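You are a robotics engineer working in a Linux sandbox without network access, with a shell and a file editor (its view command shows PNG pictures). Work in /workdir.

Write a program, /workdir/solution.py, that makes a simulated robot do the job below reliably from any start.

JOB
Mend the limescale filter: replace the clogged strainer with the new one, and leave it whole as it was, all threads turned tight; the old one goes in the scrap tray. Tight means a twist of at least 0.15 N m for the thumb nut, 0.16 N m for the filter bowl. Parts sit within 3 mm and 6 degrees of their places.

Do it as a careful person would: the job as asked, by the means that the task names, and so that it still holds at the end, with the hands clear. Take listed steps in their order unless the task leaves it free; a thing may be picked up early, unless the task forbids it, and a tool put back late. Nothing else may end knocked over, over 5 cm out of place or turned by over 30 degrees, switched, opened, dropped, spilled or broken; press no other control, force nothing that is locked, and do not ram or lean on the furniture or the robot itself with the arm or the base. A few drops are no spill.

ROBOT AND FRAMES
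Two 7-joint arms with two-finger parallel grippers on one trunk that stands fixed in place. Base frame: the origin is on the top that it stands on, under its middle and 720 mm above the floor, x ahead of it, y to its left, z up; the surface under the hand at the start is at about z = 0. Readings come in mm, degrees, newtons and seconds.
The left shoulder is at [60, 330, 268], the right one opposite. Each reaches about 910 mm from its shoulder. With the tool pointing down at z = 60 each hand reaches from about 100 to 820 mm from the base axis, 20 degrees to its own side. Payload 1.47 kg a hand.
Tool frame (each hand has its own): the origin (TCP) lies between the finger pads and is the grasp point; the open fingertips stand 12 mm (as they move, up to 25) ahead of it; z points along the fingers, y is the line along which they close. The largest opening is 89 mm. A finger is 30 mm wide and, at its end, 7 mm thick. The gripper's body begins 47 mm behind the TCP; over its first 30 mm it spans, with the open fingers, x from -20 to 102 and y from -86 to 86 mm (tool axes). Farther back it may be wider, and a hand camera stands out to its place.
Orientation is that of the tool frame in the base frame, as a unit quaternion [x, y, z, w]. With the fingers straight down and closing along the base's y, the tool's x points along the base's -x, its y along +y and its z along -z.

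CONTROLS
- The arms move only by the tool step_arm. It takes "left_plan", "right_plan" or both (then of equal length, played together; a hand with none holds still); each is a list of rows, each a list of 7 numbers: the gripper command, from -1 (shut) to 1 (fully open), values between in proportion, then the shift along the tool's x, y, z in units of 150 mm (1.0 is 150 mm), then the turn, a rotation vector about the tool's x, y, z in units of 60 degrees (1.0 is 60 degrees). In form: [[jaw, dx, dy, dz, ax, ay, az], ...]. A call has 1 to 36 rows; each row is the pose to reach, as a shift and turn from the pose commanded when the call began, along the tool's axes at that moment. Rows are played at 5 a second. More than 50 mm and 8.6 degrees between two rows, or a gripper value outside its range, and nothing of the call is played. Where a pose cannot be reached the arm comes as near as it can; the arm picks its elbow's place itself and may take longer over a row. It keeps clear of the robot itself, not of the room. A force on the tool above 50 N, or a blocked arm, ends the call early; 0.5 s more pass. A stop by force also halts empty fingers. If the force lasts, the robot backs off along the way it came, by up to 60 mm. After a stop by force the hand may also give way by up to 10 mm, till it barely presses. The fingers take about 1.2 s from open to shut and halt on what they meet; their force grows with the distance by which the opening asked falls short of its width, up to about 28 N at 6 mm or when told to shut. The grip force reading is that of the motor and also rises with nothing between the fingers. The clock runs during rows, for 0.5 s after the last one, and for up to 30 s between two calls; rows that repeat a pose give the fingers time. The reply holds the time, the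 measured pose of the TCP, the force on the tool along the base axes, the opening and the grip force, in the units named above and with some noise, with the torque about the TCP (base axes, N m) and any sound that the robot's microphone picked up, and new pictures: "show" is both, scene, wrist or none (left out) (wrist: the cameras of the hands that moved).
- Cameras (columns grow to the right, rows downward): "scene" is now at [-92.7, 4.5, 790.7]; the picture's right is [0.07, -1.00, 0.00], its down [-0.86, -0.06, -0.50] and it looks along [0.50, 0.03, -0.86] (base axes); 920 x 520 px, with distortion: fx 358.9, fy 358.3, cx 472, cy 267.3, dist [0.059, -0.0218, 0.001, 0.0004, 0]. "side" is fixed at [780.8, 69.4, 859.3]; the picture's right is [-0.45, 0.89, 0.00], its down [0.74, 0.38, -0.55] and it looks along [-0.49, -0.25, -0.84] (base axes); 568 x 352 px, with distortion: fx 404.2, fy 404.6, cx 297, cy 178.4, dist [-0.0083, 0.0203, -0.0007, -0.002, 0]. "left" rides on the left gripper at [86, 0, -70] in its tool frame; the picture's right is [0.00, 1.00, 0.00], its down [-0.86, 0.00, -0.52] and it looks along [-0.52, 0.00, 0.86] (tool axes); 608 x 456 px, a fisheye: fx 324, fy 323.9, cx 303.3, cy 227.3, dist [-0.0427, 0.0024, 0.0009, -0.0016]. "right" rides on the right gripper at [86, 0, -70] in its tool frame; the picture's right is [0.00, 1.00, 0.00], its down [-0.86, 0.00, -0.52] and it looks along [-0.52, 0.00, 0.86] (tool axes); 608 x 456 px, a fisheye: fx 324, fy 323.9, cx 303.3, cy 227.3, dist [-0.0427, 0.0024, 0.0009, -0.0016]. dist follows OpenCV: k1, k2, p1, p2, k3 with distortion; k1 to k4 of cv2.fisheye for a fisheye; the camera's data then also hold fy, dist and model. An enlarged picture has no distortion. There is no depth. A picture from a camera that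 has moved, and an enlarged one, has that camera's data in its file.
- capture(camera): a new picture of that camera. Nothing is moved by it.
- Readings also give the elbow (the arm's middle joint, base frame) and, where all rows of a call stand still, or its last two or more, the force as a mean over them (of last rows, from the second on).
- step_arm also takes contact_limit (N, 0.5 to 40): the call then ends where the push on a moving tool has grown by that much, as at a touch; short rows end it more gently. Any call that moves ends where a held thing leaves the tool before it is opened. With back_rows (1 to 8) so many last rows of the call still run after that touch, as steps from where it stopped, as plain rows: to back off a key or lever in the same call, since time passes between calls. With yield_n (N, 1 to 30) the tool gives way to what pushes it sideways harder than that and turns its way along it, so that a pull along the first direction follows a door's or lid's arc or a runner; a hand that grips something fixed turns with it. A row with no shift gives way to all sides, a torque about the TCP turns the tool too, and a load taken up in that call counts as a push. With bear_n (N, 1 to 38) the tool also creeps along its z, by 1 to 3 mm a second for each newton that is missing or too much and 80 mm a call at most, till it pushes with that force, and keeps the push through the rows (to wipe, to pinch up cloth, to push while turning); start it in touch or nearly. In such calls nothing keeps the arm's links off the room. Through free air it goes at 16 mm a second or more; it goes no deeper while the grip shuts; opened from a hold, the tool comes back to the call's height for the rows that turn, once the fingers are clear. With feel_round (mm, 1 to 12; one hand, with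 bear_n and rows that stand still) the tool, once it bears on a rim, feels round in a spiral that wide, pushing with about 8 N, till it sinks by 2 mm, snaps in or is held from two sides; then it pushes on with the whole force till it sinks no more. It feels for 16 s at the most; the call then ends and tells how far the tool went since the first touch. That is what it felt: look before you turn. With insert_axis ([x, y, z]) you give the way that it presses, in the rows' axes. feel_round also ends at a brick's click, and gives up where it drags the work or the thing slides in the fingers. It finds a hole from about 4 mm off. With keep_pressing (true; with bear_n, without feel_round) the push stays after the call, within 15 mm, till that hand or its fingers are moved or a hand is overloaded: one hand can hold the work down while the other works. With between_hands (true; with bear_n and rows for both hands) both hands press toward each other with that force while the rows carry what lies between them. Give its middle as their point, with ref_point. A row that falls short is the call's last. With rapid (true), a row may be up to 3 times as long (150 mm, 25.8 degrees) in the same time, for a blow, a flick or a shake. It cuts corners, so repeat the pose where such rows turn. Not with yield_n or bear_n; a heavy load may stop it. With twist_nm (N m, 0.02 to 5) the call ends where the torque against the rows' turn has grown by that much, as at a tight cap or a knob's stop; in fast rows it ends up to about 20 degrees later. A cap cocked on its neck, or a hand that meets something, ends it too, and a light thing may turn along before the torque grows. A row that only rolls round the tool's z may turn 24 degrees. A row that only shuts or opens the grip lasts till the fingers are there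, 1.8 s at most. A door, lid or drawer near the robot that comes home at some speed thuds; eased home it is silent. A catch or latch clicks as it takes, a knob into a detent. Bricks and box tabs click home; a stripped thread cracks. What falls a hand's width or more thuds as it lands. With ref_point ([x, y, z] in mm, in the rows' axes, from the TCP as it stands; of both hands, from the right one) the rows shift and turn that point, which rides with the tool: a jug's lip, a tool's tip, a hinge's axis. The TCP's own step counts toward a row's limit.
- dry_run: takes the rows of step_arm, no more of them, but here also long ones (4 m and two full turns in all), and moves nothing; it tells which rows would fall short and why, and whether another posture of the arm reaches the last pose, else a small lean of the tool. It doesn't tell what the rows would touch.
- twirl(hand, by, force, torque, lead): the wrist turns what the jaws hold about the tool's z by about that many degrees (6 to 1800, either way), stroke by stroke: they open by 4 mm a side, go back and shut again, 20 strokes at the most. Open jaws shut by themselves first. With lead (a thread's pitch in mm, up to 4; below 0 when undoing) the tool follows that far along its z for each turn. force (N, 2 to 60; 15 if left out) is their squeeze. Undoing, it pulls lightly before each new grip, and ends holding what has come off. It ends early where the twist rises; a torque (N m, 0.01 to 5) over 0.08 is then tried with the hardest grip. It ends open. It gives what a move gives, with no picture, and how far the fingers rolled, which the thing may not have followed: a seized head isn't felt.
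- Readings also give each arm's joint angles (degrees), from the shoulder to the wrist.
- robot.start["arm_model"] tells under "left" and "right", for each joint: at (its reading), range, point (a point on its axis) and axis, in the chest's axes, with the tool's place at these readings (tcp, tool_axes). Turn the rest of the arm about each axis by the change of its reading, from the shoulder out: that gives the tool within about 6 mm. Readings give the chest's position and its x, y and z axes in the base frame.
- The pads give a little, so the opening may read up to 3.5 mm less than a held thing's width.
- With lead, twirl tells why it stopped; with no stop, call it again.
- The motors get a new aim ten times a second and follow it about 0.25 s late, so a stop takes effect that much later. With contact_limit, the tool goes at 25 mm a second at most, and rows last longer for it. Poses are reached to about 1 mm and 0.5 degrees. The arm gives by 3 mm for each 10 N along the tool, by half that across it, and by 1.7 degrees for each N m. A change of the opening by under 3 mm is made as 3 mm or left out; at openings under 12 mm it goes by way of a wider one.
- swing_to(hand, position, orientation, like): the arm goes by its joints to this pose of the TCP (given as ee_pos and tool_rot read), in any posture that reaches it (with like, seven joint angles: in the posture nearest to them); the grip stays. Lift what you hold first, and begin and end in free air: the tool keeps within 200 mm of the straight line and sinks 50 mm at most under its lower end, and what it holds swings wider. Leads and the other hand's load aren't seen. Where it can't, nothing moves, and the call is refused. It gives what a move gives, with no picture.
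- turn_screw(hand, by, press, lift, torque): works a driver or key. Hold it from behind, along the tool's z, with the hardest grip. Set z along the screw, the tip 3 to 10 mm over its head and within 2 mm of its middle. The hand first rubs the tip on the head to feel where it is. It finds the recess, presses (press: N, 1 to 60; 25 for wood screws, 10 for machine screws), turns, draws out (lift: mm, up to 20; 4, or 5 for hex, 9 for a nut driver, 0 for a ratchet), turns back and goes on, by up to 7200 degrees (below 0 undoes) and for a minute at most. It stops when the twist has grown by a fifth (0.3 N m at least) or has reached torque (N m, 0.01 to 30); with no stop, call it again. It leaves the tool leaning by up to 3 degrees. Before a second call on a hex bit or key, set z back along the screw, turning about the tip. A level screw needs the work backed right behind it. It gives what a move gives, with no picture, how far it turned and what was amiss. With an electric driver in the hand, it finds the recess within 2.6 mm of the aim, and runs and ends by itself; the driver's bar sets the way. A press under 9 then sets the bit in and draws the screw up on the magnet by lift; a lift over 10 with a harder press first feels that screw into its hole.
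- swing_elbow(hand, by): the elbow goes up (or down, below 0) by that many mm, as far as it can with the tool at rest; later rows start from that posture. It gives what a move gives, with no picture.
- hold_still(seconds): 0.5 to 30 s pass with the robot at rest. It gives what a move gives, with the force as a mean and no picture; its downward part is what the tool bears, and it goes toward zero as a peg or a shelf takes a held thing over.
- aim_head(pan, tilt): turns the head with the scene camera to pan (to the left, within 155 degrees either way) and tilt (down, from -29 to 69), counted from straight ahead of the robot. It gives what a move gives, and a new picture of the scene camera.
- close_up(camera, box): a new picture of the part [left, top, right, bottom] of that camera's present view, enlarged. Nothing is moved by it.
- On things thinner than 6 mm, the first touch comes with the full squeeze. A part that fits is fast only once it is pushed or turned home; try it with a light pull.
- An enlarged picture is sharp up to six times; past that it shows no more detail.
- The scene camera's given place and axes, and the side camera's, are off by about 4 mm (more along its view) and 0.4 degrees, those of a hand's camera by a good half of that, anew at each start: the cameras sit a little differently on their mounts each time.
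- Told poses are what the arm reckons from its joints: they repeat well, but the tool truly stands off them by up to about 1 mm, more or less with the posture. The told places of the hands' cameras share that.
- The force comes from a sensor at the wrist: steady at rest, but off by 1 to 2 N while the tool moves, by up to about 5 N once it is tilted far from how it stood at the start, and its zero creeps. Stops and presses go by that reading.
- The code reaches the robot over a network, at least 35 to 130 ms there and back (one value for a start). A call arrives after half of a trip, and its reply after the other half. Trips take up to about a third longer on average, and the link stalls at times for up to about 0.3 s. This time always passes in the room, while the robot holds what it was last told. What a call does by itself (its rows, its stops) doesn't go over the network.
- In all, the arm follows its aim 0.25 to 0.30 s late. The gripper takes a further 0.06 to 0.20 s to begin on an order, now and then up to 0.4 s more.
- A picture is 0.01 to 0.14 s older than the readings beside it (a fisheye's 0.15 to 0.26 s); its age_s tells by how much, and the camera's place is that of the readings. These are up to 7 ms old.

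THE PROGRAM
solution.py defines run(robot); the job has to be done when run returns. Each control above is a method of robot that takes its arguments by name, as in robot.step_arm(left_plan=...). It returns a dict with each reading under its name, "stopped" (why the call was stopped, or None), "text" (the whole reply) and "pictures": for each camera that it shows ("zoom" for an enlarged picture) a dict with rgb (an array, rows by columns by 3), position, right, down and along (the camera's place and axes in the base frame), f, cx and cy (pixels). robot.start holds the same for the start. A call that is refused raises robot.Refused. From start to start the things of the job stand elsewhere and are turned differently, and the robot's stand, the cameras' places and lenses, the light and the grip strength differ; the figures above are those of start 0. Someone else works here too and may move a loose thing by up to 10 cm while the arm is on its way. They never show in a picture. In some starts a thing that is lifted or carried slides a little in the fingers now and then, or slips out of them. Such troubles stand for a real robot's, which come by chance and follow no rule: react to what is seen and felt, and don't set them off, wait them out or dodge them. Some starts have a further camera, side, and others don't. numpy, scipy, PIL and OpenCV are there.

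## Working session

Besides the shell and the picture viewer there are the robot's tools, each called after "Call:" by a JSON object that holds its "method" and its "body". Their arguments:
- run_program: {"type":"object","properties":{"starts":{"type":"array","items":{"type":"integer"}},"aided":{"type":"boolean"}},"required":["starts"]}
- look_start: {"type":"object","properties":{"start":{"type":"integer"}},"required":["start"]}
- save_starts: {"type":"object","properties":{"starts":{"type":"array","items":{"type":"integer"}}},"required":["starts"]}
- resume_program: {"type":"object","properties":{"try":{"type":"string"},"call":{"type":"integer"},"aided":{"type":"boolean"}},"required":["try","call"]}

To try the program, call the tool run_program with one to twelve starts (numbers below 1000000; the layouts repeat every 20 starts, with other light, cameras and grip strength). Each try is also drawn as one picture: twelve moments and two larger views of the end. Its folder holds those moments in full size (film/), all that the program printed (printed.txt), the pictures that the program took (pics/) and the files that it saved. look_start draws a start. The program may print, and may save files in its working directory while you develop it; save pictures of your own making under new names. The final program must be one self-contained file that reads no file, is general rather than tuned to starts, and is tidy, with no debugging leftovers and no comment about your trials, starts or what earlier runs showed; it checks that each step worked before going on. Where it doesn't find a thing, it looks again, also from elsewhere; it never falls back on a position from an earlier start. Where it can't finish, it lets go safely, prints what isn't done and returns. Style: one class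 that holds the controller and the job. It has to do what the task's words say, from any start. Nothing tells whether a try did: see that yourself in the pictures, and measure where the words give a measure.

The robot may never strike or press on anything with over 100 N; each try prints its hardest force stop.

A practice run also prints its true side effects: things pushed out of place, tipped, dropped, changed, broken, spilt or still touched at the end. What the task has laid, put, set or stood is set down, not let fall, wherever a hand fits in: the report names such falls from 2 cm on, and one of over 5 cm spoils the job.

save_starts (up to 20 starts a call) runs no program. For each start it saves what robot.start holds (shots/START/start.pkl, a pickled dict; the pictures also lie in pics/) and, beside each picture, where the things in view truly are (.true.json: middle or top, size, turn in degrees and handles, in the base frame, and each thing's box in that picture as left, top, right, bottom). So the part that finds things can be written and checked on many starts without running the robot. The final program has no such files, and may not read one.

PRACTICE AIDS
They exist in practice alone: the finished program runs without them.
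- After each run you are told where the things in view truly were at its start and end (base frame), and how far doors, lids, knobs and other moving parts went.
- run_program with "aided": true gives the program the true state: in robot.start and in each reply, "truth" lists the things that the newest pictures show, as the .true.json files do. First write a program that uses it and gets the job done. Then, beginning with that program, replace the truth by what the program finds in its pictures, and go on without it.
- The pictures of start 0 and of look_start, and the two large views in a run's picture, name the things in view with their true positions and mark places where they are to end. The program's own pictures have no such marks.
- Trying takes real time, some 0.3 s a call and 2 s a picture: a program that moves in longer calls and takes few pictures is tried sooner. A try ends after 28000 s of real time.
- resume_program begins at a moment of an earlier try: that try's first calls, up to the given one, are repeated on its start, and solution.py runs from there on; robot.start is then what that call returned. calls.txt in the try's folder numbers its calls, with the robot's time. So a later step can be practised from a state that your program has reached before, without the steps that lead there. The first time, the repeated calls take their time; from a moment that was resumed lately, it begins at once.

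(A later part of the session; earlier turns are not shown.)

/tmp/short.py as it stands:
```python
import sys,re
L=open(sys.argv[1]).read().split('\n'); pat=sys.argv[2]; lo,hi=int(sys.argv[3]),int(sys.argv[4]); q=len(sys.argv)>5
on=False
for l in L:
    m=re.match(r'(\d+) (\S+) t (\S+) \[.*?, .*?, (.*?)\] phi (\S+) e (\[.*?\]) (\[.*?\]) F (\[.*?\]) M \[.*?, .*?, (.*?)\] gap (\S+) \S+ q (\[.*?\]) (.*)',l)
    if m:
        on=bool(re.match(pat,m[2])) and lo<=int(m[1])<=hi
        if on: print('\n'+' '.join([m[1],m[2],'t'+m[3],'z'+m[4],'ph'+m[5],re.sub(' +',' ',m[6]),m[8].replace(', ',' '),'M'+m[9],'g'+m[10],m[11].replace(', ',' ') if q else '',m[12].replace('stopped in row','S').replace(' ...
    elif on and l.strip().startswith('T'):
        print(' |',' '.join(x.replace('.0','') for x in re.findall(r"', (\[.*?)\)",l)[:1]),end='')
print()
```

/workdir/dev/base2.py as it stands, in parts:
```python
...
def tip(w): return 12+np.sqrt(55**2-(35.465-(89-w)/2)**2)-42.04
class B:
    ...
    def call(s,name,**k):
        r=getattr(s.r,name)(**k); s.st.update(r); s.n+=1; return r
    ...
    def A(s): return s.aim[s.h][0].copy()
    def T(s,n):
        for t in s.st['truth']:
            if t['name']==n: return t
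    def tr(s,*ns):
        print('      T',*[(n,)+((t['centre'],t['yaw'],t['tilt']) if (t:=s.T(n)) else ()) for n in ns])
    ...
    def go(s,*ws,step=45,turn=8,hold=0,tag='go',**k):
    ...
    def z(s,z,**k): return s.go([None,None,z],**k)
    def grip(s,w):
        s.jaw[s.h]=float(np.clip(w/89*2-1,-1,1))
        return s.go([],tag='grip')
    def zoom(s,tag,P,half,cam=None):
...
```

```bash
cd /workdir; ls runs/006_start0 | tr '\n' ' '; cat > /tmp/montp.py <<'E'
import cv2,numpy as np,sys,pickle
out=sys.argv[1];cols=int(sys.argv[2]);S=int(sys.argv[3])
ims=[]
for f in sys.argv[4:]:
    im=pickle.load(open(f,'rb'))['pic']['rgb'][:,:,::-1]; sc=S/max(im.shape)
    im=cv2.resize(im,None,fx=sc,fy=sc,interpolation=cv2.INTER_AREA if sc<1 else cv2.INTER_CUBIC)
    cv2.putText(im,f.split('/')[-1][:-4],(4,14),0,0.45,(0,0,255),1);ims.append(im)
H=max(i.shape[0] for i in ims);W=max(i.shape[1] for i in ims)
ims=[cv2.copyMakeBorder(i,0,H-i.shape[0],0,W-i.shape[1],cv2.BORDER_CONSTANT) for i in ims]
while len(ims)%cols: ims.append(ims[0]*0)
cv2.imwrite(out,np.vstack([np.hstack(ims[i:i+cols]) for i in range(0,len(ims),cols)]))
E
python3 /tmp/montp.py v/a.png 6 300 $(ls runs/006_start0/*.pkl | grep -E 'on_|look_|p(16|17|18|20|21|28)._held' | head -30); python3 /tmp/short.py runs/006_start8/printed.txt 'lift|set|down|touch|thread|feel' 0 400
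```

```text
calls.txt film film.png p003_survey.pkl p005_wide.pkl p006_cal_filter-bowl.pkl p008_cal_filter-bowl.pkl p010_cal_filter-bowl.pkl p012_cal_filter-bowl.pkl p017_held_filter-bowl.pkl p041_held_filter-bowl.pkl p047_wide_nut.pkl p048_on_thumb-nut.pkl p053_held_thumb-nut.pkl p097_held_thumb-nut.pkl p103_on_softener-cartridge.pkl p107_held_softener-cartridge.pkl p109_held_softener-cartridge.pkl p115_on_carbon-cartridge.pkl p119_held_carbon-cartridge.pkl p121_held_carbon-cartridge.pkl p127_on_spacer-disc.pkl p131_held_spacer-disc.pkl p133_held_spacer-disc.pkl p139_on_clogged-strainer.pkl p144_held_clogged-strainer.pkl p146_held_clogged-strainer.pkl p151_wide_scrap.pkl p153_wide_rod.pkl p154_on_rod.pkl p156_wide_new-strainer.pkl p157_look_new-strainer.pkl p161_held_new-strainer.pkl p163_held_new-strainer.pkl p168_on_new-strainer.pkl p170_wide_spacer-disc.pkl p171_look_spacer-disc.pkl p175_held_spacer-disc.pkl p177_held_spacer-disc.pkl p182_on_spacer-disc.pkl p184_wide_carbon-cartridge.pkl p185_look_carbon-cartridge.pkl p189_held_carbon-cartridge.pkl p191_held_carbon-cartridge.pkl p196_on_carbon-cartridge.pkl p198_wide_softener-cartridge.pkl p199_look_softener-cartridge.pkl p203_held_softener-cartridge.pkl p205_held_softener-cartridge.pkl p210_on_softener-cartridge.pkl p212_wide_thumb-nut.pkl p213_look_thumb-nut.pkl p217_held_thumb-nut.pkl p219_held_thumb-nut.pkl p271_held_thumb-nut.pkl p275_wide_filter-bowl.pkl p276_look_filter-bowl.pkl p280_held_filter-bowl.pkl p282_held_filter-bowl.pkl p311_held_filter-bowl.pkl p314_end.pkl pics printed.txt solution.py 
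40 lift t65.5 z258.1 ph101.8 [-0.2 0. 0.1] [-0.3 0.3 -1.0] M0.01 g35.2    | [231, 140, 189], 22, 0
43 set t71.1 z127.6 ph22.3 [0. 0. 0.] [-0.1 0.4 0.5] M0.01 g35.2  S 8 (left hand): FORCE; the commanded po | [148, -69, 58], -57, 0
96 lift t168.1 z156.1 ph101.8 [-0.1 0.3 -0.1] [0.2 0.4 0.0] M0.01 g28.0    | [231, 140, 138], 146, 0
99 set t172.5 z25.4 ph71.2 [0.1 0.2 0. ] [-0.2 0.0 0.8] M0.0 g28.0  S 8 (left hand): FORCE; the commanded po | [350, 171, 7], 116, 0
108 lift t183.4 z160.0 ph11.8 [-0.2 0.4 0.5] [0.3 0.7 -0.2] M0.0 g42.0    | [231, 140, 142], -98, 0
111 set t187.8 z29.4 ph20.5 [0.1 0. 0. ] [-0.1 0.3 1.1] M0.01 g42.0  S 8 (left hand): FORCE; the commanded po | [350, 90, 11], -90, 0
120 lift t199.7 z159.5 ph11.8 [ 0. 0.6 -0. ] [-0.1 0.3 -0.1] M0.0 g42.0    | [231, 140, 141], -98, 0
123 set t204.3 z29.9 ph10.8 [-0.2 0.3 0. ] [0.3 0.8 0.3] M0.01 g42.0  S 8 (left hand): FORCE; the commanded po | [340, 5, 11], -99, 0
132 lift t215.1 z155.0 ph11.8 [-0.1 0.7 0. ] [0.2 0.5 0.3] M0.0 g25.6  S 7 (left hand): the held thing left the | [231, 139, 60], -102, 0
135 set t219.7 z24.5 ph0.0 [-0.3 0.1 0. ] [0.0 0.4 0.7] M0.0 g0.0  S 8 (left hand): FORCE; the commanded po | [231, 139, 60], -102, 0
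145 lift t233.0 z170.9 ph11.9 [-0.6 1. -0.1] [0.5 0.5 -0.4] M0.01 g44.0    | [231, 139, 45], -98, 0
148 set t238.1 z43.8 ph-6.1 [-0.5 0.2 0.8] [0.4 0.5 0.2] M0.0 g44.0    | [231, 139, 45], -98, 0
164 thread t258.5 z156.3 ph-48.2 [-0.7 0.7 20.8] [0.5 0.7 0.0] M0.0 g0.0   
165 down t260.0 z144.1 ph-48.1 [-0.8 0.1 0. ] [-0.1 0.5 0.9] M0.01 g0.0  S 5 (left hand): FORCE; the commanded po | [261, 306, 16], -93, 0
178 thread t275.5 z133.3 ph-48.2 [-0.4 -0.3 0. ] [0.0 0.7 0.3] M0.0 g44.0  S 8 (left hand): FORCE; the commanded po
179 feel t283.5 z81.6 ph-48.2 [0. 0. 0.] [0.3 0.7 0.1] M0.01 g43.6  S 4 (left hand): it sank and bears again
180 down t284.5 z81.6 ph-48.2 [ 0.5 -0.4 0. ] [0.1 0.7 0.3] M0.0 g43.6  S 1 (left hand): FORCE; the commanded po | [231, 139, 60], -159, 0
193 thread t300.7 z131.6 ph-48.2 [0.5 0.4 0.1] [0.3 0.5 0.1] M0.0 g42.0   
194 down t303.2 z95.0 ph-48.2 [ 0.9 -0.4 0. ] [0.1 0.6 1.0] M0.0 g41.6  S 8 (left hand): FORCE; the commanded po | [231, 139, 75], -157, 0
207 thread t319.8 z131.4 ph-48.2 [ 0. 0.8 -0.1] [0.6 0.6 -0.1] M0.0 g42.0   
208 down t321.5 z116.6 ph-48.4 [0.6 0.1 0. ] [0.0 0.9 0.9] M0.01 g42.0  S 4 (left hand): FORCE; the commanded po | [232, 139, 97], -158, 0
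221 touch t337.4 z142.4 ph101.9 [0.2 1.2 0. ] [0.4 0.4 0.4] M0.01 g28.0  S 7 (left hand): FORCE; the commanded po | [231, 139, 121], 176, 0
289 touch t475.9 z161.9 ph102.0 [0. 1.1 0. ] [-0.4 1.3 0.8] M0.01 g35.6  S 20 (left hand): FORCE; the commanded p | [231, 139, 90], 62, 0
```

View /workdir/v/a.png

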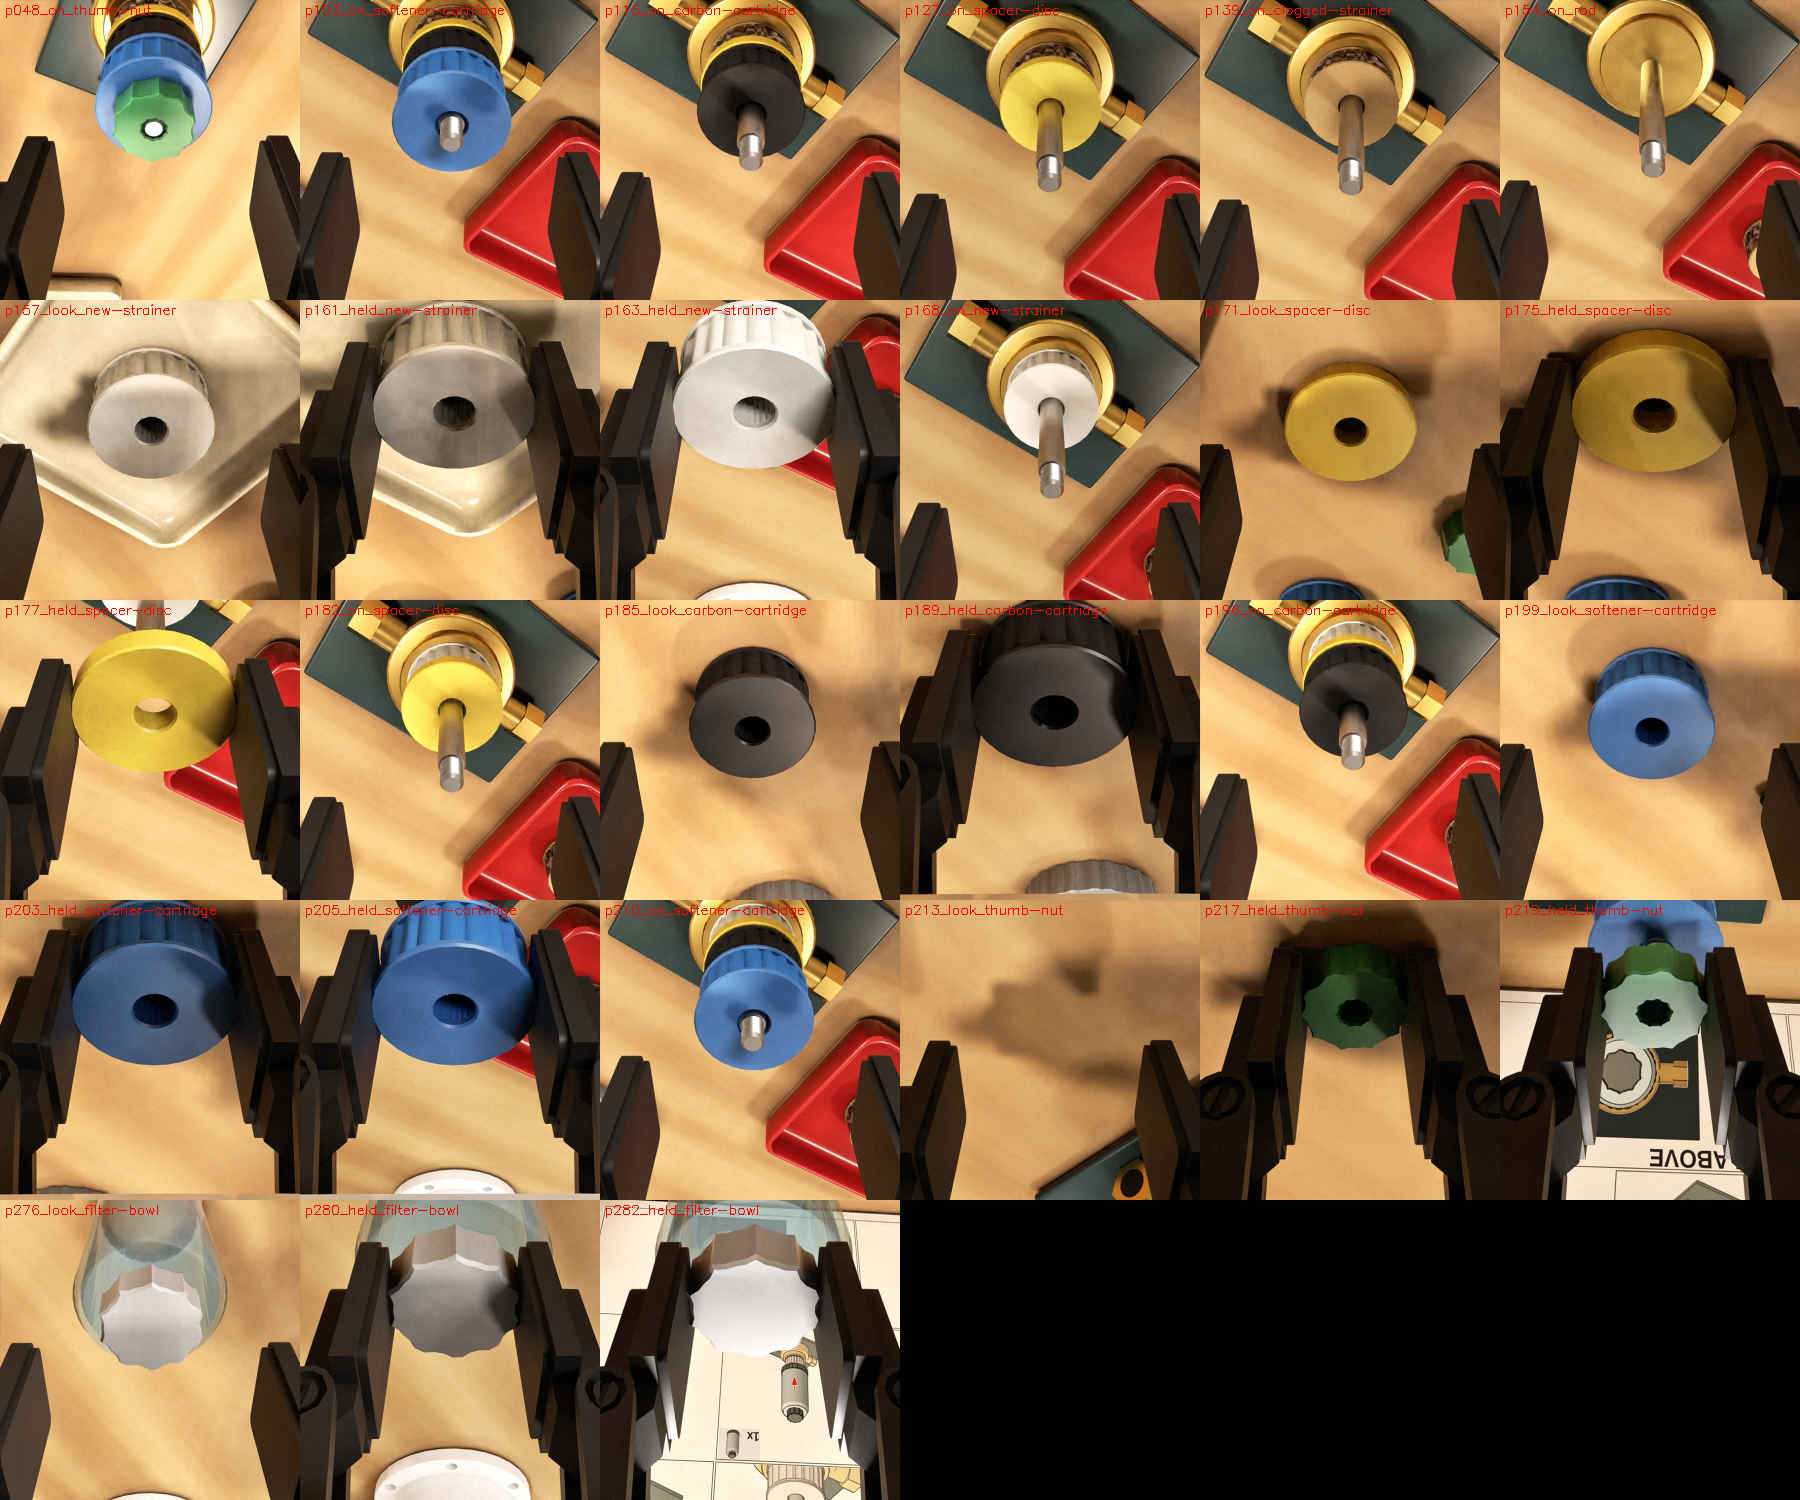

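```bash
cd /workdir; python3 - <<'E'
import pickle,glob
for run in ['006_start0','006_start8']:
    last={}
    for f in sorted(glob.glob(f'runs/{run}/*.pkl')):
        d=pickle.load(open(f,'rb'))
        ch=[]
        for t in d['truth']:
            if 'yaw' in t and 'centre' in t:
                c=t['centre']
                if t['name'] in last and max(abs(a-b) for a,b in zip(c,last[t['name']]))>2 and c[2]<62: ch.append((t['name'],c,t['yaw'],t['tilt']))
                last[t['name']]=c
        if ch: print(f[-32:],ch)
E
python3 /tmp/short.py runs/006_start0/printed.txt '.' 209 217 q; python3 /tmp/montp.py v/a.png 3 560 runs/006_start0/p003* runs/006_start8/p003* runs/006_start0/p198* runs/006_start0/p212* runs/006_start0/p151* runs/006_start8/p005*
```

```text
uns/006_start0/p047_wide_nut.pkl [('filter bowl', [220.0, -61.0, 58.0], 4.0, 0)]
0/p103_on_softener-cartridge.pkl [('thumb nut', [434.0, 38.0, 6.0], 106.0, 0)]
rt0/p115_on_carbon-cartridge.pkl [('softener cartridge', [351.0, 40.0, 11.0], -73.0, 0)]
6_start0/p127_on_spacer-disc.pkl [('carbon cartridge', [270.0, 69.0, 11.0], -63.0, 0)]
rt0/p139_on_clogged-strainer.pkl [('spacer disc', [431.0, 114.0, 4.0], -75.0, 0)]
s/006_start0/p151_wide_scrap.pkl [('clogged strainer', [339.0, -244.0, 16.0], -108.0, 0)]
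_start0/p168_on_new-strainer.pkl [('new strainer', [406.0, -92.0, 45.0], -96.0, 0)]
6_start0/p182_on_spacer-disc.pkl [('spacer disc', [406.0, -92.0, 60.0], -91.0, 0)]
6_start0/p212_wide_thumb-nut.pkl [('thumb nut', [454.0, 112.0, 6.0], 118.0, 0)]
uns/006_start8/p047_wide_nut.pkl [('filter bowl', [148.0, -69.0, 58.0], -57.0, 0)]
8/p103_on_softener-cartridge.pkl [('thumb nut', [350.0, 171.0, 6.0], 116.0, 0)]
rt8/p115_on_carbon-cartridge.pkl [('softener cartridge', [350.0, 90.0, 11.0], -90.0, 0)]
6_start8/p127_on_spacer-disc.pkl [('carbon cartridge', [340.0, 5.0, 11.0], -99.0, 0)]
s/006_start8/p151_wide_scrap.pkl [('spacer disc', [275.0, -156.0, 9.0], -118.0, 0)]
6_start8/p183_on_spacer-disc.pkl [('spacer disc', [231.0, 139.0, 60.0], -159.0, 0)]
6_start8/p213_wide_thumb-nut.pkl [('thumb nut', [338.0, 111.0, 6.0], 105.0, 0)]

209 go t306.8 z165.3 ph34.3 [-0.7 -0.9 0.3] [-0.4 -0.4 0.1] M-0.01 g57.1 [14 -5 20 133 2 52 -2]   | [406, -92, 97], -91, 0
211 go t309.1 z57.2 ph44.5 [-1.1 0.1 0.2] [-0.3 -0.5 0.4] M-0.01 g51.1 [24 26 22 115 -14 42 10]   | [454, 112, 6], 118, 0
214 go t310.2 z57.3 ph44.5 [-0.4 -0.9 0.3] [0.1 -0.9 0.1] M-0.01 g51.1 [31 37 21 97 -16 49 14]  
215 go t312.1 z26.3 ph44.5 [-0.6 -0.8 0.1] [-0.2 -0.5 0.2] M0.0 g51.1 [32 40 20 98 -18 45 15]  
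216 grip t313.5 z26.4 ph44.5 [-0.6 -0.8 0.2] [-0.3 -0.6 0.3] M-0.01 g28.1 [32 40 20 98 -18 45 15]   | [455, 111, 6], 119, 0
```

View /workdir/v/a.png

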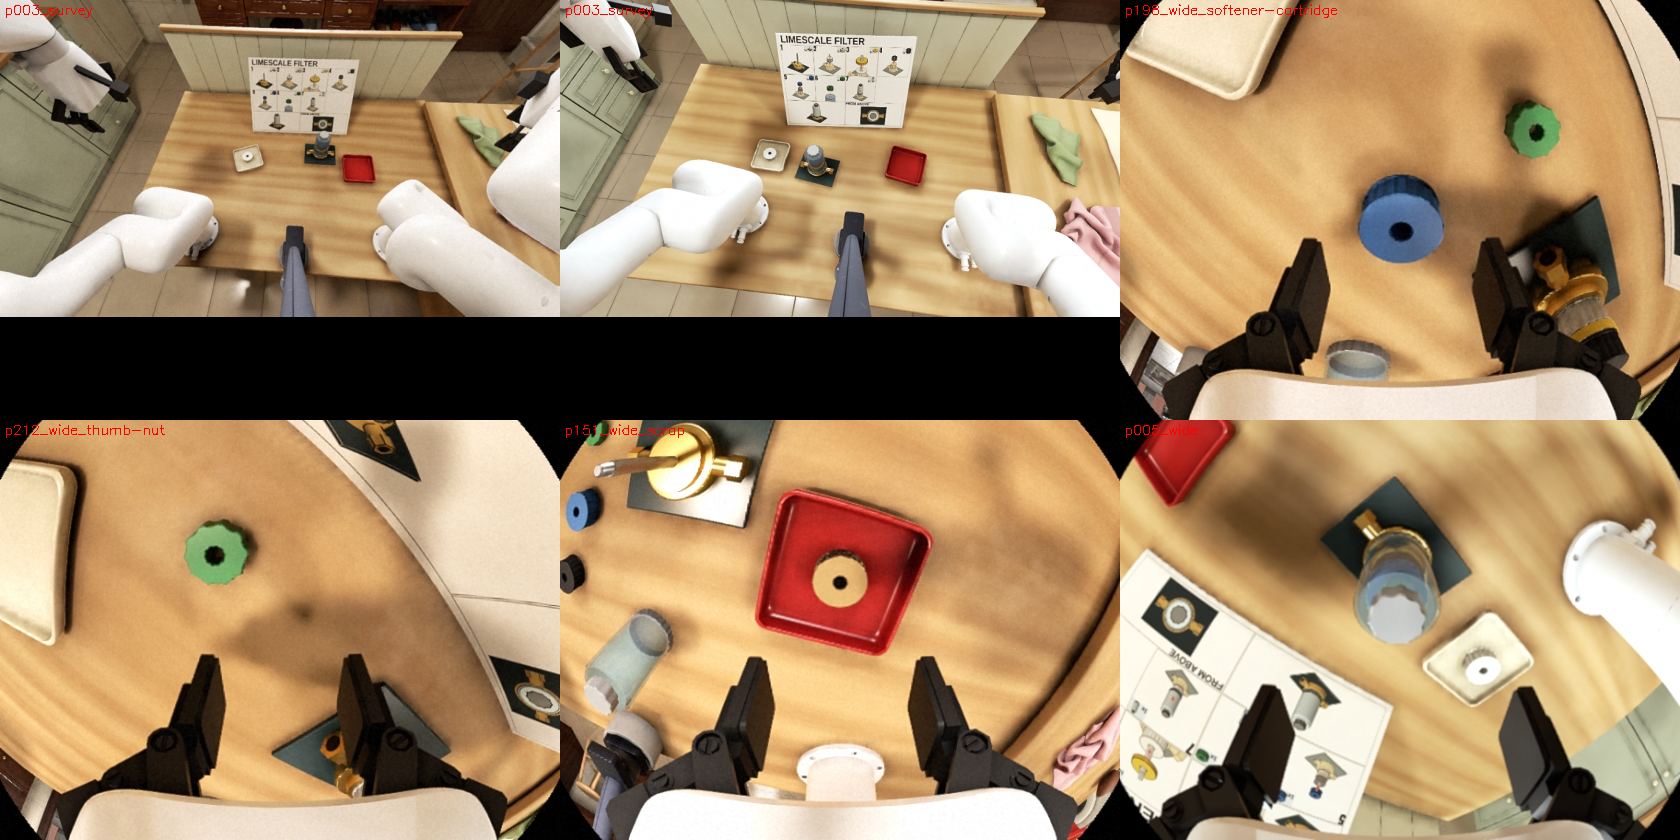

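```bash
cd /workdir; cp solution.py dev/exp1.py; cat dev/base2.py > solution.py; cat >> solution.py <<'E'
PARTS={'filter bowl':(38,116,26,12),'thumb nut':(29,12,108,10.5)}
def run(robot):
    b=B(robot,'right')
    F=np.array(b.T('filter head')['centre'][:2])
    b.h='left'
    a=b.A(); p=[170,560]
    b.go([None,None,380],[*p,400,b.az(p)+np.clip(a[3]-b.az(a),-150,150),0]); print(b.st['left_elbow'])
    b.h='right'
    a=b.A(); p=[260,-500]; r0=np.clip(a[3]-b.az(a),-120,120)
    b.go([None,None,340],[*p,400,b.az(p)+r0,0]); print(b.st['right_elbow'])
    r=b.call('aim_head',pan=0,tilt=62); b.cam['scene']=r['pictures']['scene']
    pickle.dump(dict(pic=r['pictures']['scene'],truth=r['truth']),open('p003_survey.pkl','wb'))
    az=b.az(F); s=np.sign(r0)
    b.go([*F,330,az+120*s],[*F,230],hold=2)
    b.zoom('wide',None,None); b.zoom('cal_filter bowl',[*F,142],70)
    b.go([*F,230,az],turn=23.5,hold=2); b.zoom('cal_filter bowl',[*F,142],70)
    b.go([*F,230,az-120*s],turn=23.5,hold=2); b.zoom('cal_filter bowl',[*F,142],70)
    b.go([*F,160],step=15,hold=2); b.zoom('cal_filter bowl',[*F,142],90)
    b.go([*F,160,az],turn=23.5,hold=2); b.zoom('cal_filter bowl',[*F,142],90)
    b.go([*F,160,az+120*s],turn=23.5,hold=2); b.zoom('cal_filter bowl',[*F,142],90)
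    def zg(n,foot): d,hh,_,dep=PARTS[n]; return foot+hh-dep+tip(d)
    for tgt in ([240,322,38],[297,338,185],[161,84,38],[150,-250,30],[60,20,38]):
        a,R0=b.aim['right']
        r=robot.dry_run(right_plan=[[1.]+[float(v) for v in R0.T@(np.array(t)-a[:3])/150]+[0,0,0] for t in([*tgt[:2],185],tgt)])
        print(tgt,{k:v for k,v in r.items() if k!='truth'})
    n='filter bowl'
    for i in range(6):
        b.grip(50); b.go([None,None,None,az-150],turn=23.5)
        if i==0: b.go([*F,zg(n,26)],step=5,contact_limit=5)
        b.grip(0)
        if i==0:
            for j in range(2): b.go([None,None,None,b.A()[3]+1.5],hold=1,tag='break')
        r=b.go([None,None,b.A()[2]+2*300/360,az+150],turn=23.5,twist_nm=0.35,tag='undo'); b.tr(n,'filter head')
        r=b.z(b.A()[2]+4,step=1.5,contact_limit=4,tag='pull')
        if not r['stopped']: break
    xy=(300,-10) if F[1]>50 else (190,-110)
    b.z(zg(n,130),step=12,tag='lift'); b.tr(n); b.zoom('wide_held',None,None)
    b.go([*xy,None,b.az(xy)],[*xy,zg(n,12)])
    b.z(zg(n,-3),step=2,contact_limit=3,tag='set'); b.tr(n)
    b.grip(50); b.z(185)
    b.go([*F,185,az],[*F,165],hold=2); b.zoom('on_thumb nut',[*F,120],100)
    n='thumb nut'; b.grip(42); b.go([*F,zg(n,108)],step=5,contact_limit=5); b.grip(0)
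    for j in range(8): b.go([None,None,None,b.A()[3]+1.5],hold=1,tag='break')
    b.go([None,None,None,az+40]); b.tr(n)
    b.go([None,None,None,az+20],turn=1,twist_nm=0.1,tag='slow')
    b.go([None,None,None,az-10],turn=1,twist_nm=0.1,tag='slow'); b.tr(n)
    b.go([None,None,None,b.A()[3]-9],turn=0.25,twist_nm=0.2,tag='slow'); b.tr(n)
    for j in range(10):
        b.go([None,None,None,b.A()[3]-0.3],hold=1,tag='tight'); b.tr(n,'filter head')
    for j in range(3):
        b.go([None,None,None,b.A()[3]-2],hold=1,tag='tight'); b.tr(n,'filter head')
    b.grip(45); b.z(200)
    for pan in(80,150,-80,-150): b.call('aim_head',pan=pan,tilt=35)
E
```

```text
(no output)
```

Call:
{"method": "run_program", "body": {"starts": [1,2,3,7,9,10,12,13,15,16,17,19], "aided": true}}

```text
start 1: the program ran to its end; ended at 139 s after 86 calls; force stops 0; side effects: none; picture: runs/007_start1/film.png
truly, at the start (base frame, mm): filter head middle [245.0, 148.0, 60.0], turned -108.0 degrees; new strainer middle [244.0, 305.0, 16.0], turned -90.0 degrees; spacer disc middle [245.0, 148.0, 60.0], turned -108.0 degrees; carbon cartridge middle [245.0, 148.0, 75.0], turned -108.0 degrees; softener cartridge middle [245.0, 148.0, 97.0], turned -108.0 degrees; thumb nut middle [245.0, 148.0, 114.0], turned -108.0 degrees; filter bowl middle [245.0, 148.0, 84.0], turned -108.0 degrees; clogged strainer middle [245.0, 148.0, 45.0], turned -108.0 degrees; filter scrap tray top [253.0, -143.0, 5.0], turned -90.0 degrees; limescale filter leaflet middle [526.0, 110.0, 133.0], turned -90.0 degrees; spares tray middle [244.0, 305.0, 8.0], turned -90.0 degrees; scrap tray middle [253.0, -143.0, 13.0], turned -90.0 degrees
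truly, at the end (base frame, mm): filter head middle [245.0, 148.0, 60.0], turned -108.0 degrees; new strainer middle [244.0, 305.0, 16.0], turned -90.0 degrees; spacer disc middle [245.0, 148.0, 60.0], turned -108.0 degrees; carbon cartridge middle [245.0, 148.0, 75.0], turned -108.0 degrees; softener cartridge middle [245.0, 148.0, 97.0], turned -108.0 degrees; thumb nut middle [245.0, 148.0, 114.0], turned -104.0 degrees; filter bowl middle [300.0, -8.0, 58.0], turned -153.0 degrees; clogged strainer middle [245.0, 148.0, 45.0], turned -108.0 degrees; filter scrap tray top [253.0, -143.0, 5.0], turned -90.0 degrees; spares tray middle [244.0, 305.0, 8.0], turned -90.0 degrees; limescale filter leaflet middle [526.0, 110.0, 133.0], turned -90.0 degrees; scrap tray middle [253.0, -143.0, 13.0], turned -90.0 degrees
 [0.1, 0.0, 0.6] M [0.01, -0.17, 0.1] gap 28.9 28.4 q [-55, -29, 117, 114, 31, 56, -23]  []
      T ('thumb nut', [245.0, 148.0, 114.0], -103.0, 0) ('filter head', [245.0, 148.0, 60.0], -108.0, 0)
69 tight t 121.5 [245.7, 148.4, 133.4] phi 69.2 e [ 0.7  0.4 -0.2] [0.1 0.1 0.4] F [0.1, -0.6, 0.6] M [0.06, 0.13, 0.0] gap 28.9 27.9 q [-54, -29, 117, 114, 31, 56, -22]  []
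      T ('thumb nut', [245.0, 148.0, 114.0], -103.0, 0) ('filter head', [245.0, 148.0, 60.0], -108.0, 0)
70 tight t 122.4 [245.7, 148.4, 133.3] phi 68.9 e [ 0.7  0.4 -0.3] [0.2 0.1 0.3] F [0.1, 0.1, 0.3] M [0.01, -0.17, 0.1] gap 28.9 27.3 q [-54, -29, 117, 114, 31, 56, -22]  []
      T ('thumb nut', [245.0, 148.0, 114.0], -103.0, 0) ('filter head', [245.0, 148.0, 60.0], -108.0, 0)
71 tight t 123.4 [245.7, 148.4, 133.3] phi 68.6 e [ 0.7  0.4 -0.3] [0.2 0.1 0.4] F [-0.1, -0.3, 0.2] M [0.13, 0.0, 0.08] gap 28.9 27.7 q [-55, -29, 117, 114, 31, 57, -22]  []
      T ('thumb nut', [245.0, 148.0, 114.0], -103.0, 0) ('filter head', [245.0, 148.0, 60.0], -108.0, 0)
72 tight t 124.3 [245.7, 148.4, 133.3] phi 68.3 e [ 0.7  0.4 -0.3] [0.2 0.1 0.2] F [-0.3, -0.2, 0.4] M [0.09, -0.06, 0.12] gap 28.9 27.9 q [-54, -29, 117, 114, 31, 57, -22]  []
      T ('thumb nut', [245.0, 148.0, 114.0], -103.0, 0) ('filter head', [245.0, 148.0, 60.0], -108.0, 0)
73 tight t 125.3 [245.8, 148.4, 133.3] phi 66.3 e [ 0.8  0.4 -0.3] [0.2 0.1 0.4] F [0.1, -0.3, 0.1] M [0.04, -0.14, 0.0] gap 28.6 28.0 q [-54, -29, 116, 114, 32, 57, -20]  []
      T ('thumb nut', [245.0, 148.0, 114.0], -103.0, 0) ('filter head', [245.0, 148.0, 60.0], -108.0, 0)
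74 tight t 126.2 [245.8, 148.5, 133.3] phi 64.3 e [ 0.8  0.5 -0.3] [0.2 0.1 0.5] F [-0.2, -0.6, 0.2] M [0.08, -0.07, 0.15] gap 28.6 27.7 q [-54, -29, 116, 114, 32, 57, -18]  []
      T ('thumb nut', [245.0, 148.0, 114.0], -103.0, 0) ('filter head', [245.0, 148.0, 60.0], -108.0, 0)
75 tight t 127.2 [245.9, 148.5, 133.3] phi 62.3 e [ 0.9  0.5 -0.3] [0.2 0.1 0.7] F [0.1, -0.4, 0.2] M [0.09, 0.01, 0.21] gap 27.9 28.3 q [-54, -30, 116, 114, 32, 57, -17]  []
      T ('thumb nut', [245.0, 148.0, 114.0], -104.0, 0) ('filter head', [245.0, 148.0, 60.0], -108.0, 0)
76 grip t 128.3 [245.9, 148.4, 133.2] phi 62.3 e [ 0.9  0.4 -0.4] [0.1 0.1 0.1] F [0.2, -0.4, 0.1] M [0.06, 0.03, 0.01] gap 45.2 0.0 q [-54, -30, 116, 114, 32, 57, -16]  []
77 go t 129.3 [245.6, 148.2, 200.3] phi 62.3 e [0.6 0.2 0.3] [0.3 0.  0.1] F [0.1, -0.1, 0.4] M [0.01, 0.04, 0.01] gap 45.2 0.0 q [-48, -25, 108, 109, 26, 65, -12]  []

start 2: the program ran to its end; ended at 139 s after 86 calls; force stops 0; side effects: none; picture: runs/007_start2/film.png
truly, at the start (base frame, mm): filter head middle [357.0, -98.0, 60.0], turned -42.0 degrees; new strainer middle [161.0, 84.0, 16.0], turned -33.0 degrees; spacer disc middle [357.0, -98.0, 60.0], turned -42.0 degrees; carbon cartridge middle [357.0, -98.0, 75.0], turned -42.0 degrees; softener cartridge middle [357.0, -98.0, 97.0], turned -42.0 degrees; thumb nut middle [357.0, -98.0, 114.0], turned -42.0 degrees; filter bowl middle [357.0, -98.0, 84.0], turned -42.0 degrees; clogged strainer middle [357.0, -98.0, 45.0], turned -42.0 degrees; filter scrap tray top [463.0, -213.0, 5.0], turned -55.0 degrees; scrap tray middle [463.0, -213.0, 13.0], turned -55.0 degrees; wet flannel middle [903.0, -483.0, 55.0], its own corners [[980.0, -381.0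, 43.0], [915.0, -440.0, 43.0], [821.0, -609.0, 43.0], [1001.0, -517.0, 44.0]], 49% lying open; limescale filter leaflet middle [483.0, 106.0, 133.0], turned -49.0 degrees; spares tray middle [161.0, 84.0, 8.0], turned -33.0 degrees; damp guest towel middle [724.0, -721.0, 55.0], its own corners [[767.0, -635.0, 43.0], [658.0, -666.0, 43.0], [677.0, -898.0, 43.0], [867.0, -728.0, 44.0]], 49% lying open
truly, at the end (base frame, mm): filter head middle [357.0, -98.0, 60.0], turned -42.0 degrees; new strainer middle [161.0, 84.0, 16.0], turned -33.0 degrees; spacer disc middle [357.0, -98.0, 60.0], turned -42.0 degrees; carbon cartridge middle [357.0, -98.0, 75.0], turned -42.0 degrees; softener cartridge middle [357.0, -98.0, 97.0], turned -42.0 degrees; thumb nut middle [357.0, -98.0, 114.0], turned -42.0 degrees; filter bowl middle [189.0, -110.0, 58.0], turned -51.0 degrees; clogged strainer middle [357.0, -98.0, 45.0], turned -42.0 degrees; filter scrap tray top [463.0, -213.0, 5.0], turned -55.0 degrees; scrap tray middle [463.0, -213.0, 13.0], turned -55.0 degrees; limescale filter leaflet middle [483.0, 106.0, 133.0], turned -49.0 degrees; spares tray middle [161.0, 84.0, 8.0], turned -33.0 degrees
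 -0.   0.7] F [-0.4, -0.2, 1.0] M [-0.05, 0.0, 0.25] gap 28.1 26.0 q [-48, -57, 76, 139, 58, 74, -76]  []
      T ('thumb nut', [357.0, -98.0, 114.0], -36.0, 0) ('filter head', [357.0, -98.0, 60.0], -42.0, 0)
69 tight t 119.5 [357.6, -97.7, 134.0] phi 69.3 e [0.6 0.3 0. ] [-0.3 -0.   0.4] F [0.1, 0.4, 0.3] M [-0.04, 0.0, 0.26] gap 28.1 26.0 q [-48, -57, 76, 139, 58, 74, -76]  []
      T ('thumb nut', [357.0, -98.0, 114.0], -36.0, 0) ('filter head', [357.0, -98.0, 60.0], -42.0, 0)
70 tight t 120.7 [357.6, -97.7, 134.0] phi 69.0 e [0.6 0.3 0. ] [-0.3 -0.   0.5] F [1.0, 0.5, 0.2] M [0.05, -0.02, 0.14] gap 28.1 25.7 q [-48, -57, 76, 139, 58, 74, -76]  []
      T ('thumb nut', [357.0, -98.0, 114.0], -36.0, 0) ('filter head', [357.0, -98.0, 60.0], -42.0, 0)
71 tight t 121.8 [357.7, -97.7, 134.0] phi 68.7 e [0.7 0.3 0. ] [-0.3 -0.   0.7] F [0.7, -0.1, 0.4] M [0.0, 0.15, 0.23] gap 28.1 26.0 q [-48, -57, 76, 139, 58, 74, -75]  []
      T ('thumb nut', [357.0, -98.0, 114.0], -36.0, 0) ('filter head', [357.0, -98.0, 60.0], -42.0, 0)
72 tight t 122.9 [357.7, -97.7, 134.0] phi 68.4 e [0.7 0.3 0. ] [-0.3 -0.   0.6] F [0.7, 0.4, 0.4] M [-0.05, 0.04, 0.26] gap 28.1 25.9 q [-48, -57, 76, 139, 58, 74, -75]  []
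      T ('thumb nut', [357.0, -98.0, 114.0], -36.0, 0) ('filter head', [357.0, -98.0, 60.0], -42.0, 0)
73 tight t 124.0 [357.7, -97.7, 134.0] phi 66.4 e [0.7 0.3 0. ] [-0.3 -0.   0.6] F [0.6, 0.0, 0.5] M [-0.03, 0.06, 0.19] gap 28.1 26.4 q [-48, -58, 76, 139, 58, 74, -73]  []
      T ('thumb nut', [357.0, -98.0, 114.0], -38.0, 0) ('filter head', [357.0, -98.0, 60.0], -42.0, 0)
74 tight t 125.1 [357.7, -97.7, 133.9] phi 64.4 e [ 0.7  0.3 -0.1] [-0.3 -0.   0.6] F [0.5, -0.4, 0.6] M [0.04, 0.08, 0.26] gap 28.1 26.4 q [-48, -58, 76, 139, 58, 74, -71]  []
      T ('thumb nut', [357.0, -98.0, 114.0], -40.0, 0) ('filter head', [357.0, -98.0, 60.0], -42.0, 0)
75 tight t 126.2 [357.7, -97.7, 133.9] phi 62.4 e [ 0.7  0.3 -0.1] [-0.3 -0.   0.7] F [-0.4, 0.0, 0.4] M [-0.05, -0.1, 0.29] gap 28.1 26.1 q [-48, -58, 76, 139, 59, 74, -69]  []
      T ('thumb nut', [357.0, -98.0, 114.0], -42.0, 0) ('filter head', [357.0, -98.0, 60.0], -42.0, 0)
76 grip t 127.5 [357.7, -97.7, 133.9] phi 62.4 e [ 0.7  0.3 -0.1] [-0.3 -0.   0.2] F [-0.1, 0.4, 0.2] M [-0.06, -0.01, 0.0] gap 45.4 0.0 q [-48, -58, 76, 139, 59, 75, -69]  []
77 go t 128.6 [357.3, -97.6, 200.4] phi 62.4 e [0.3 0.4 0.4] [-0.1 -0.1  0.2] F [0.2, 0.0, 0.4] M [-0.01, 0.04, -0.01] gap 45.4 0.0 q [-46, -58, 67, 134, 51, 83, -67]  []

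start 3: the program ran to its end; ended at 144 s after 86 calls; force stops 0; side effects: none; picture: runs/007_start3/film.png
truly, at the start (base frame, mm): filter head middle [373.0, -113.0, 60.0], turned -32.0 degrees; new strainer middle [167.0, 43.0, 16.0], turned -31.0 degrees; spacer disc middle [373.0, -113.0, 60.0], turned -32.0 degrees; carbon cartridge middle [373.0, -113.0, 75.0], turned -32.0 degrees; softener cartridge middle [373.0, -113.0, 97.0], turned -32.0 degrees; thumb nut middle [373.0, -113.0, 114.0], turned -32.0 degrees; filter bowl middle [373.0, -113.0, 84.0], turned -32.0 degrees; clogged strainer middle [373.0, -113.0, 45.0], turned -32.0 degrees; filter scrap tray top [482.0, -275.0, 5.0], turned -45.0 degrees; limescale filter leaflet middle [513.0, 96.0, 133.0], turned -47.0 degrees; scrap tray middle [482.0, -275.0, 13.0], turned -45.0 degrees; spares tray middle [167.0, 43.0, 8.0], turned -31.0 degrees
truly, at the end (base frame, mm): filter head middle [373.0, -113.0, 60.0], turned -32.0 degrees; new strainer middle [167.0, 43.0, 16.0], turned -31.0 degrees; spacer disc middle [373.0, -113.0, 60.0], turned -32.0 degrees; carbon cartridge middle [373.0, -113.0, 75.0], turned -32.0 degrees; softener cartridge middle [373.0, -113.0, 97.0], turned -32.0 degrees; thumb nut middle [373.0, -113.0, 114.0], turned -40.0 degrees; filter bowl middle [190.0, -110.0, 58.0], turned -37.0 degrees; clogged strainer middle [373.0, -113.0, 45.0], turned -32.0 degrees; filter scrap tray top [482.0, -275.0, 5.0], turned -45.0 degrees; limescale filter leaflet middle [513.0, 96.0, 133.0], turned -47.0 degrees; scrap tray middle [482.0, -275.0, 13.0], turned -45.0 degrees; spares tray middle [167.0, 43.0, 8.0], turned -31.0 degrees
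38.9 e [-0.4  0.5  0. ] [0.  0.  0.7] F [0.9, 0.0, -0.2] M [0.05, 0.11, 0.24] gap 28.4 27.6 q [17, -9, 18, 143, 4, 46, -8]  []
      T ('thumb nut', [373.0, -113.0, 114.0], -33.0, 0) ('filter head', [373.0, -113.0, 60.0], -32.0, 0)
69 tight t 125.2 [372.6, -112.6, 134.2] phi 38.6 e [-0.4  0.4  0. ] [0.  0.  0.6] F [0.5, -0.1, 0.0] M [0.01, 0.1, 0.19] gap 28.4 28.6 q [17, -9, 18, 143, 4, 46, -8]  []
      T ('thumb nut', [373.0, -113.0, 114.0], -33.0, 0) ('filter head', [373.0, -113.0, 60.0], -32.0, 0)
70 tight t 126.3 [372.6, -112.5, 134.1] phi 38.3 e [-0.4  0.5 -0.1] [0.  0.  0.7] F [0.8, 0.4, -0.1] M [0.01, 0.1, 0.25] gap 28.4 27.8 q [17, -9, 18, 143, 4, 46, -7]  []
      T ('thumb nut', [373.0, -113.0, 114.0], -34.0, 0) ('filter head', [373.0, -113.0, 60.0], -32.0, 0)
71 tight t 127.3 [372.6, -112.6, 134.1] phi 38.0 e [-0.4  0.4 -0.1] [0.  0.  0.6] F [0.8, -0.2, -0.1] M [0.06, 0.09, 0.25] gap 28.4 27.5 q [17, -9, 18, 143, 4, 46, -7]  []
      T ('thumb nut', [373.0, -113.0, 114.0], -34.0, 0) ('filter head', [373.0, -113.0, 60.0], -32.0, 0)
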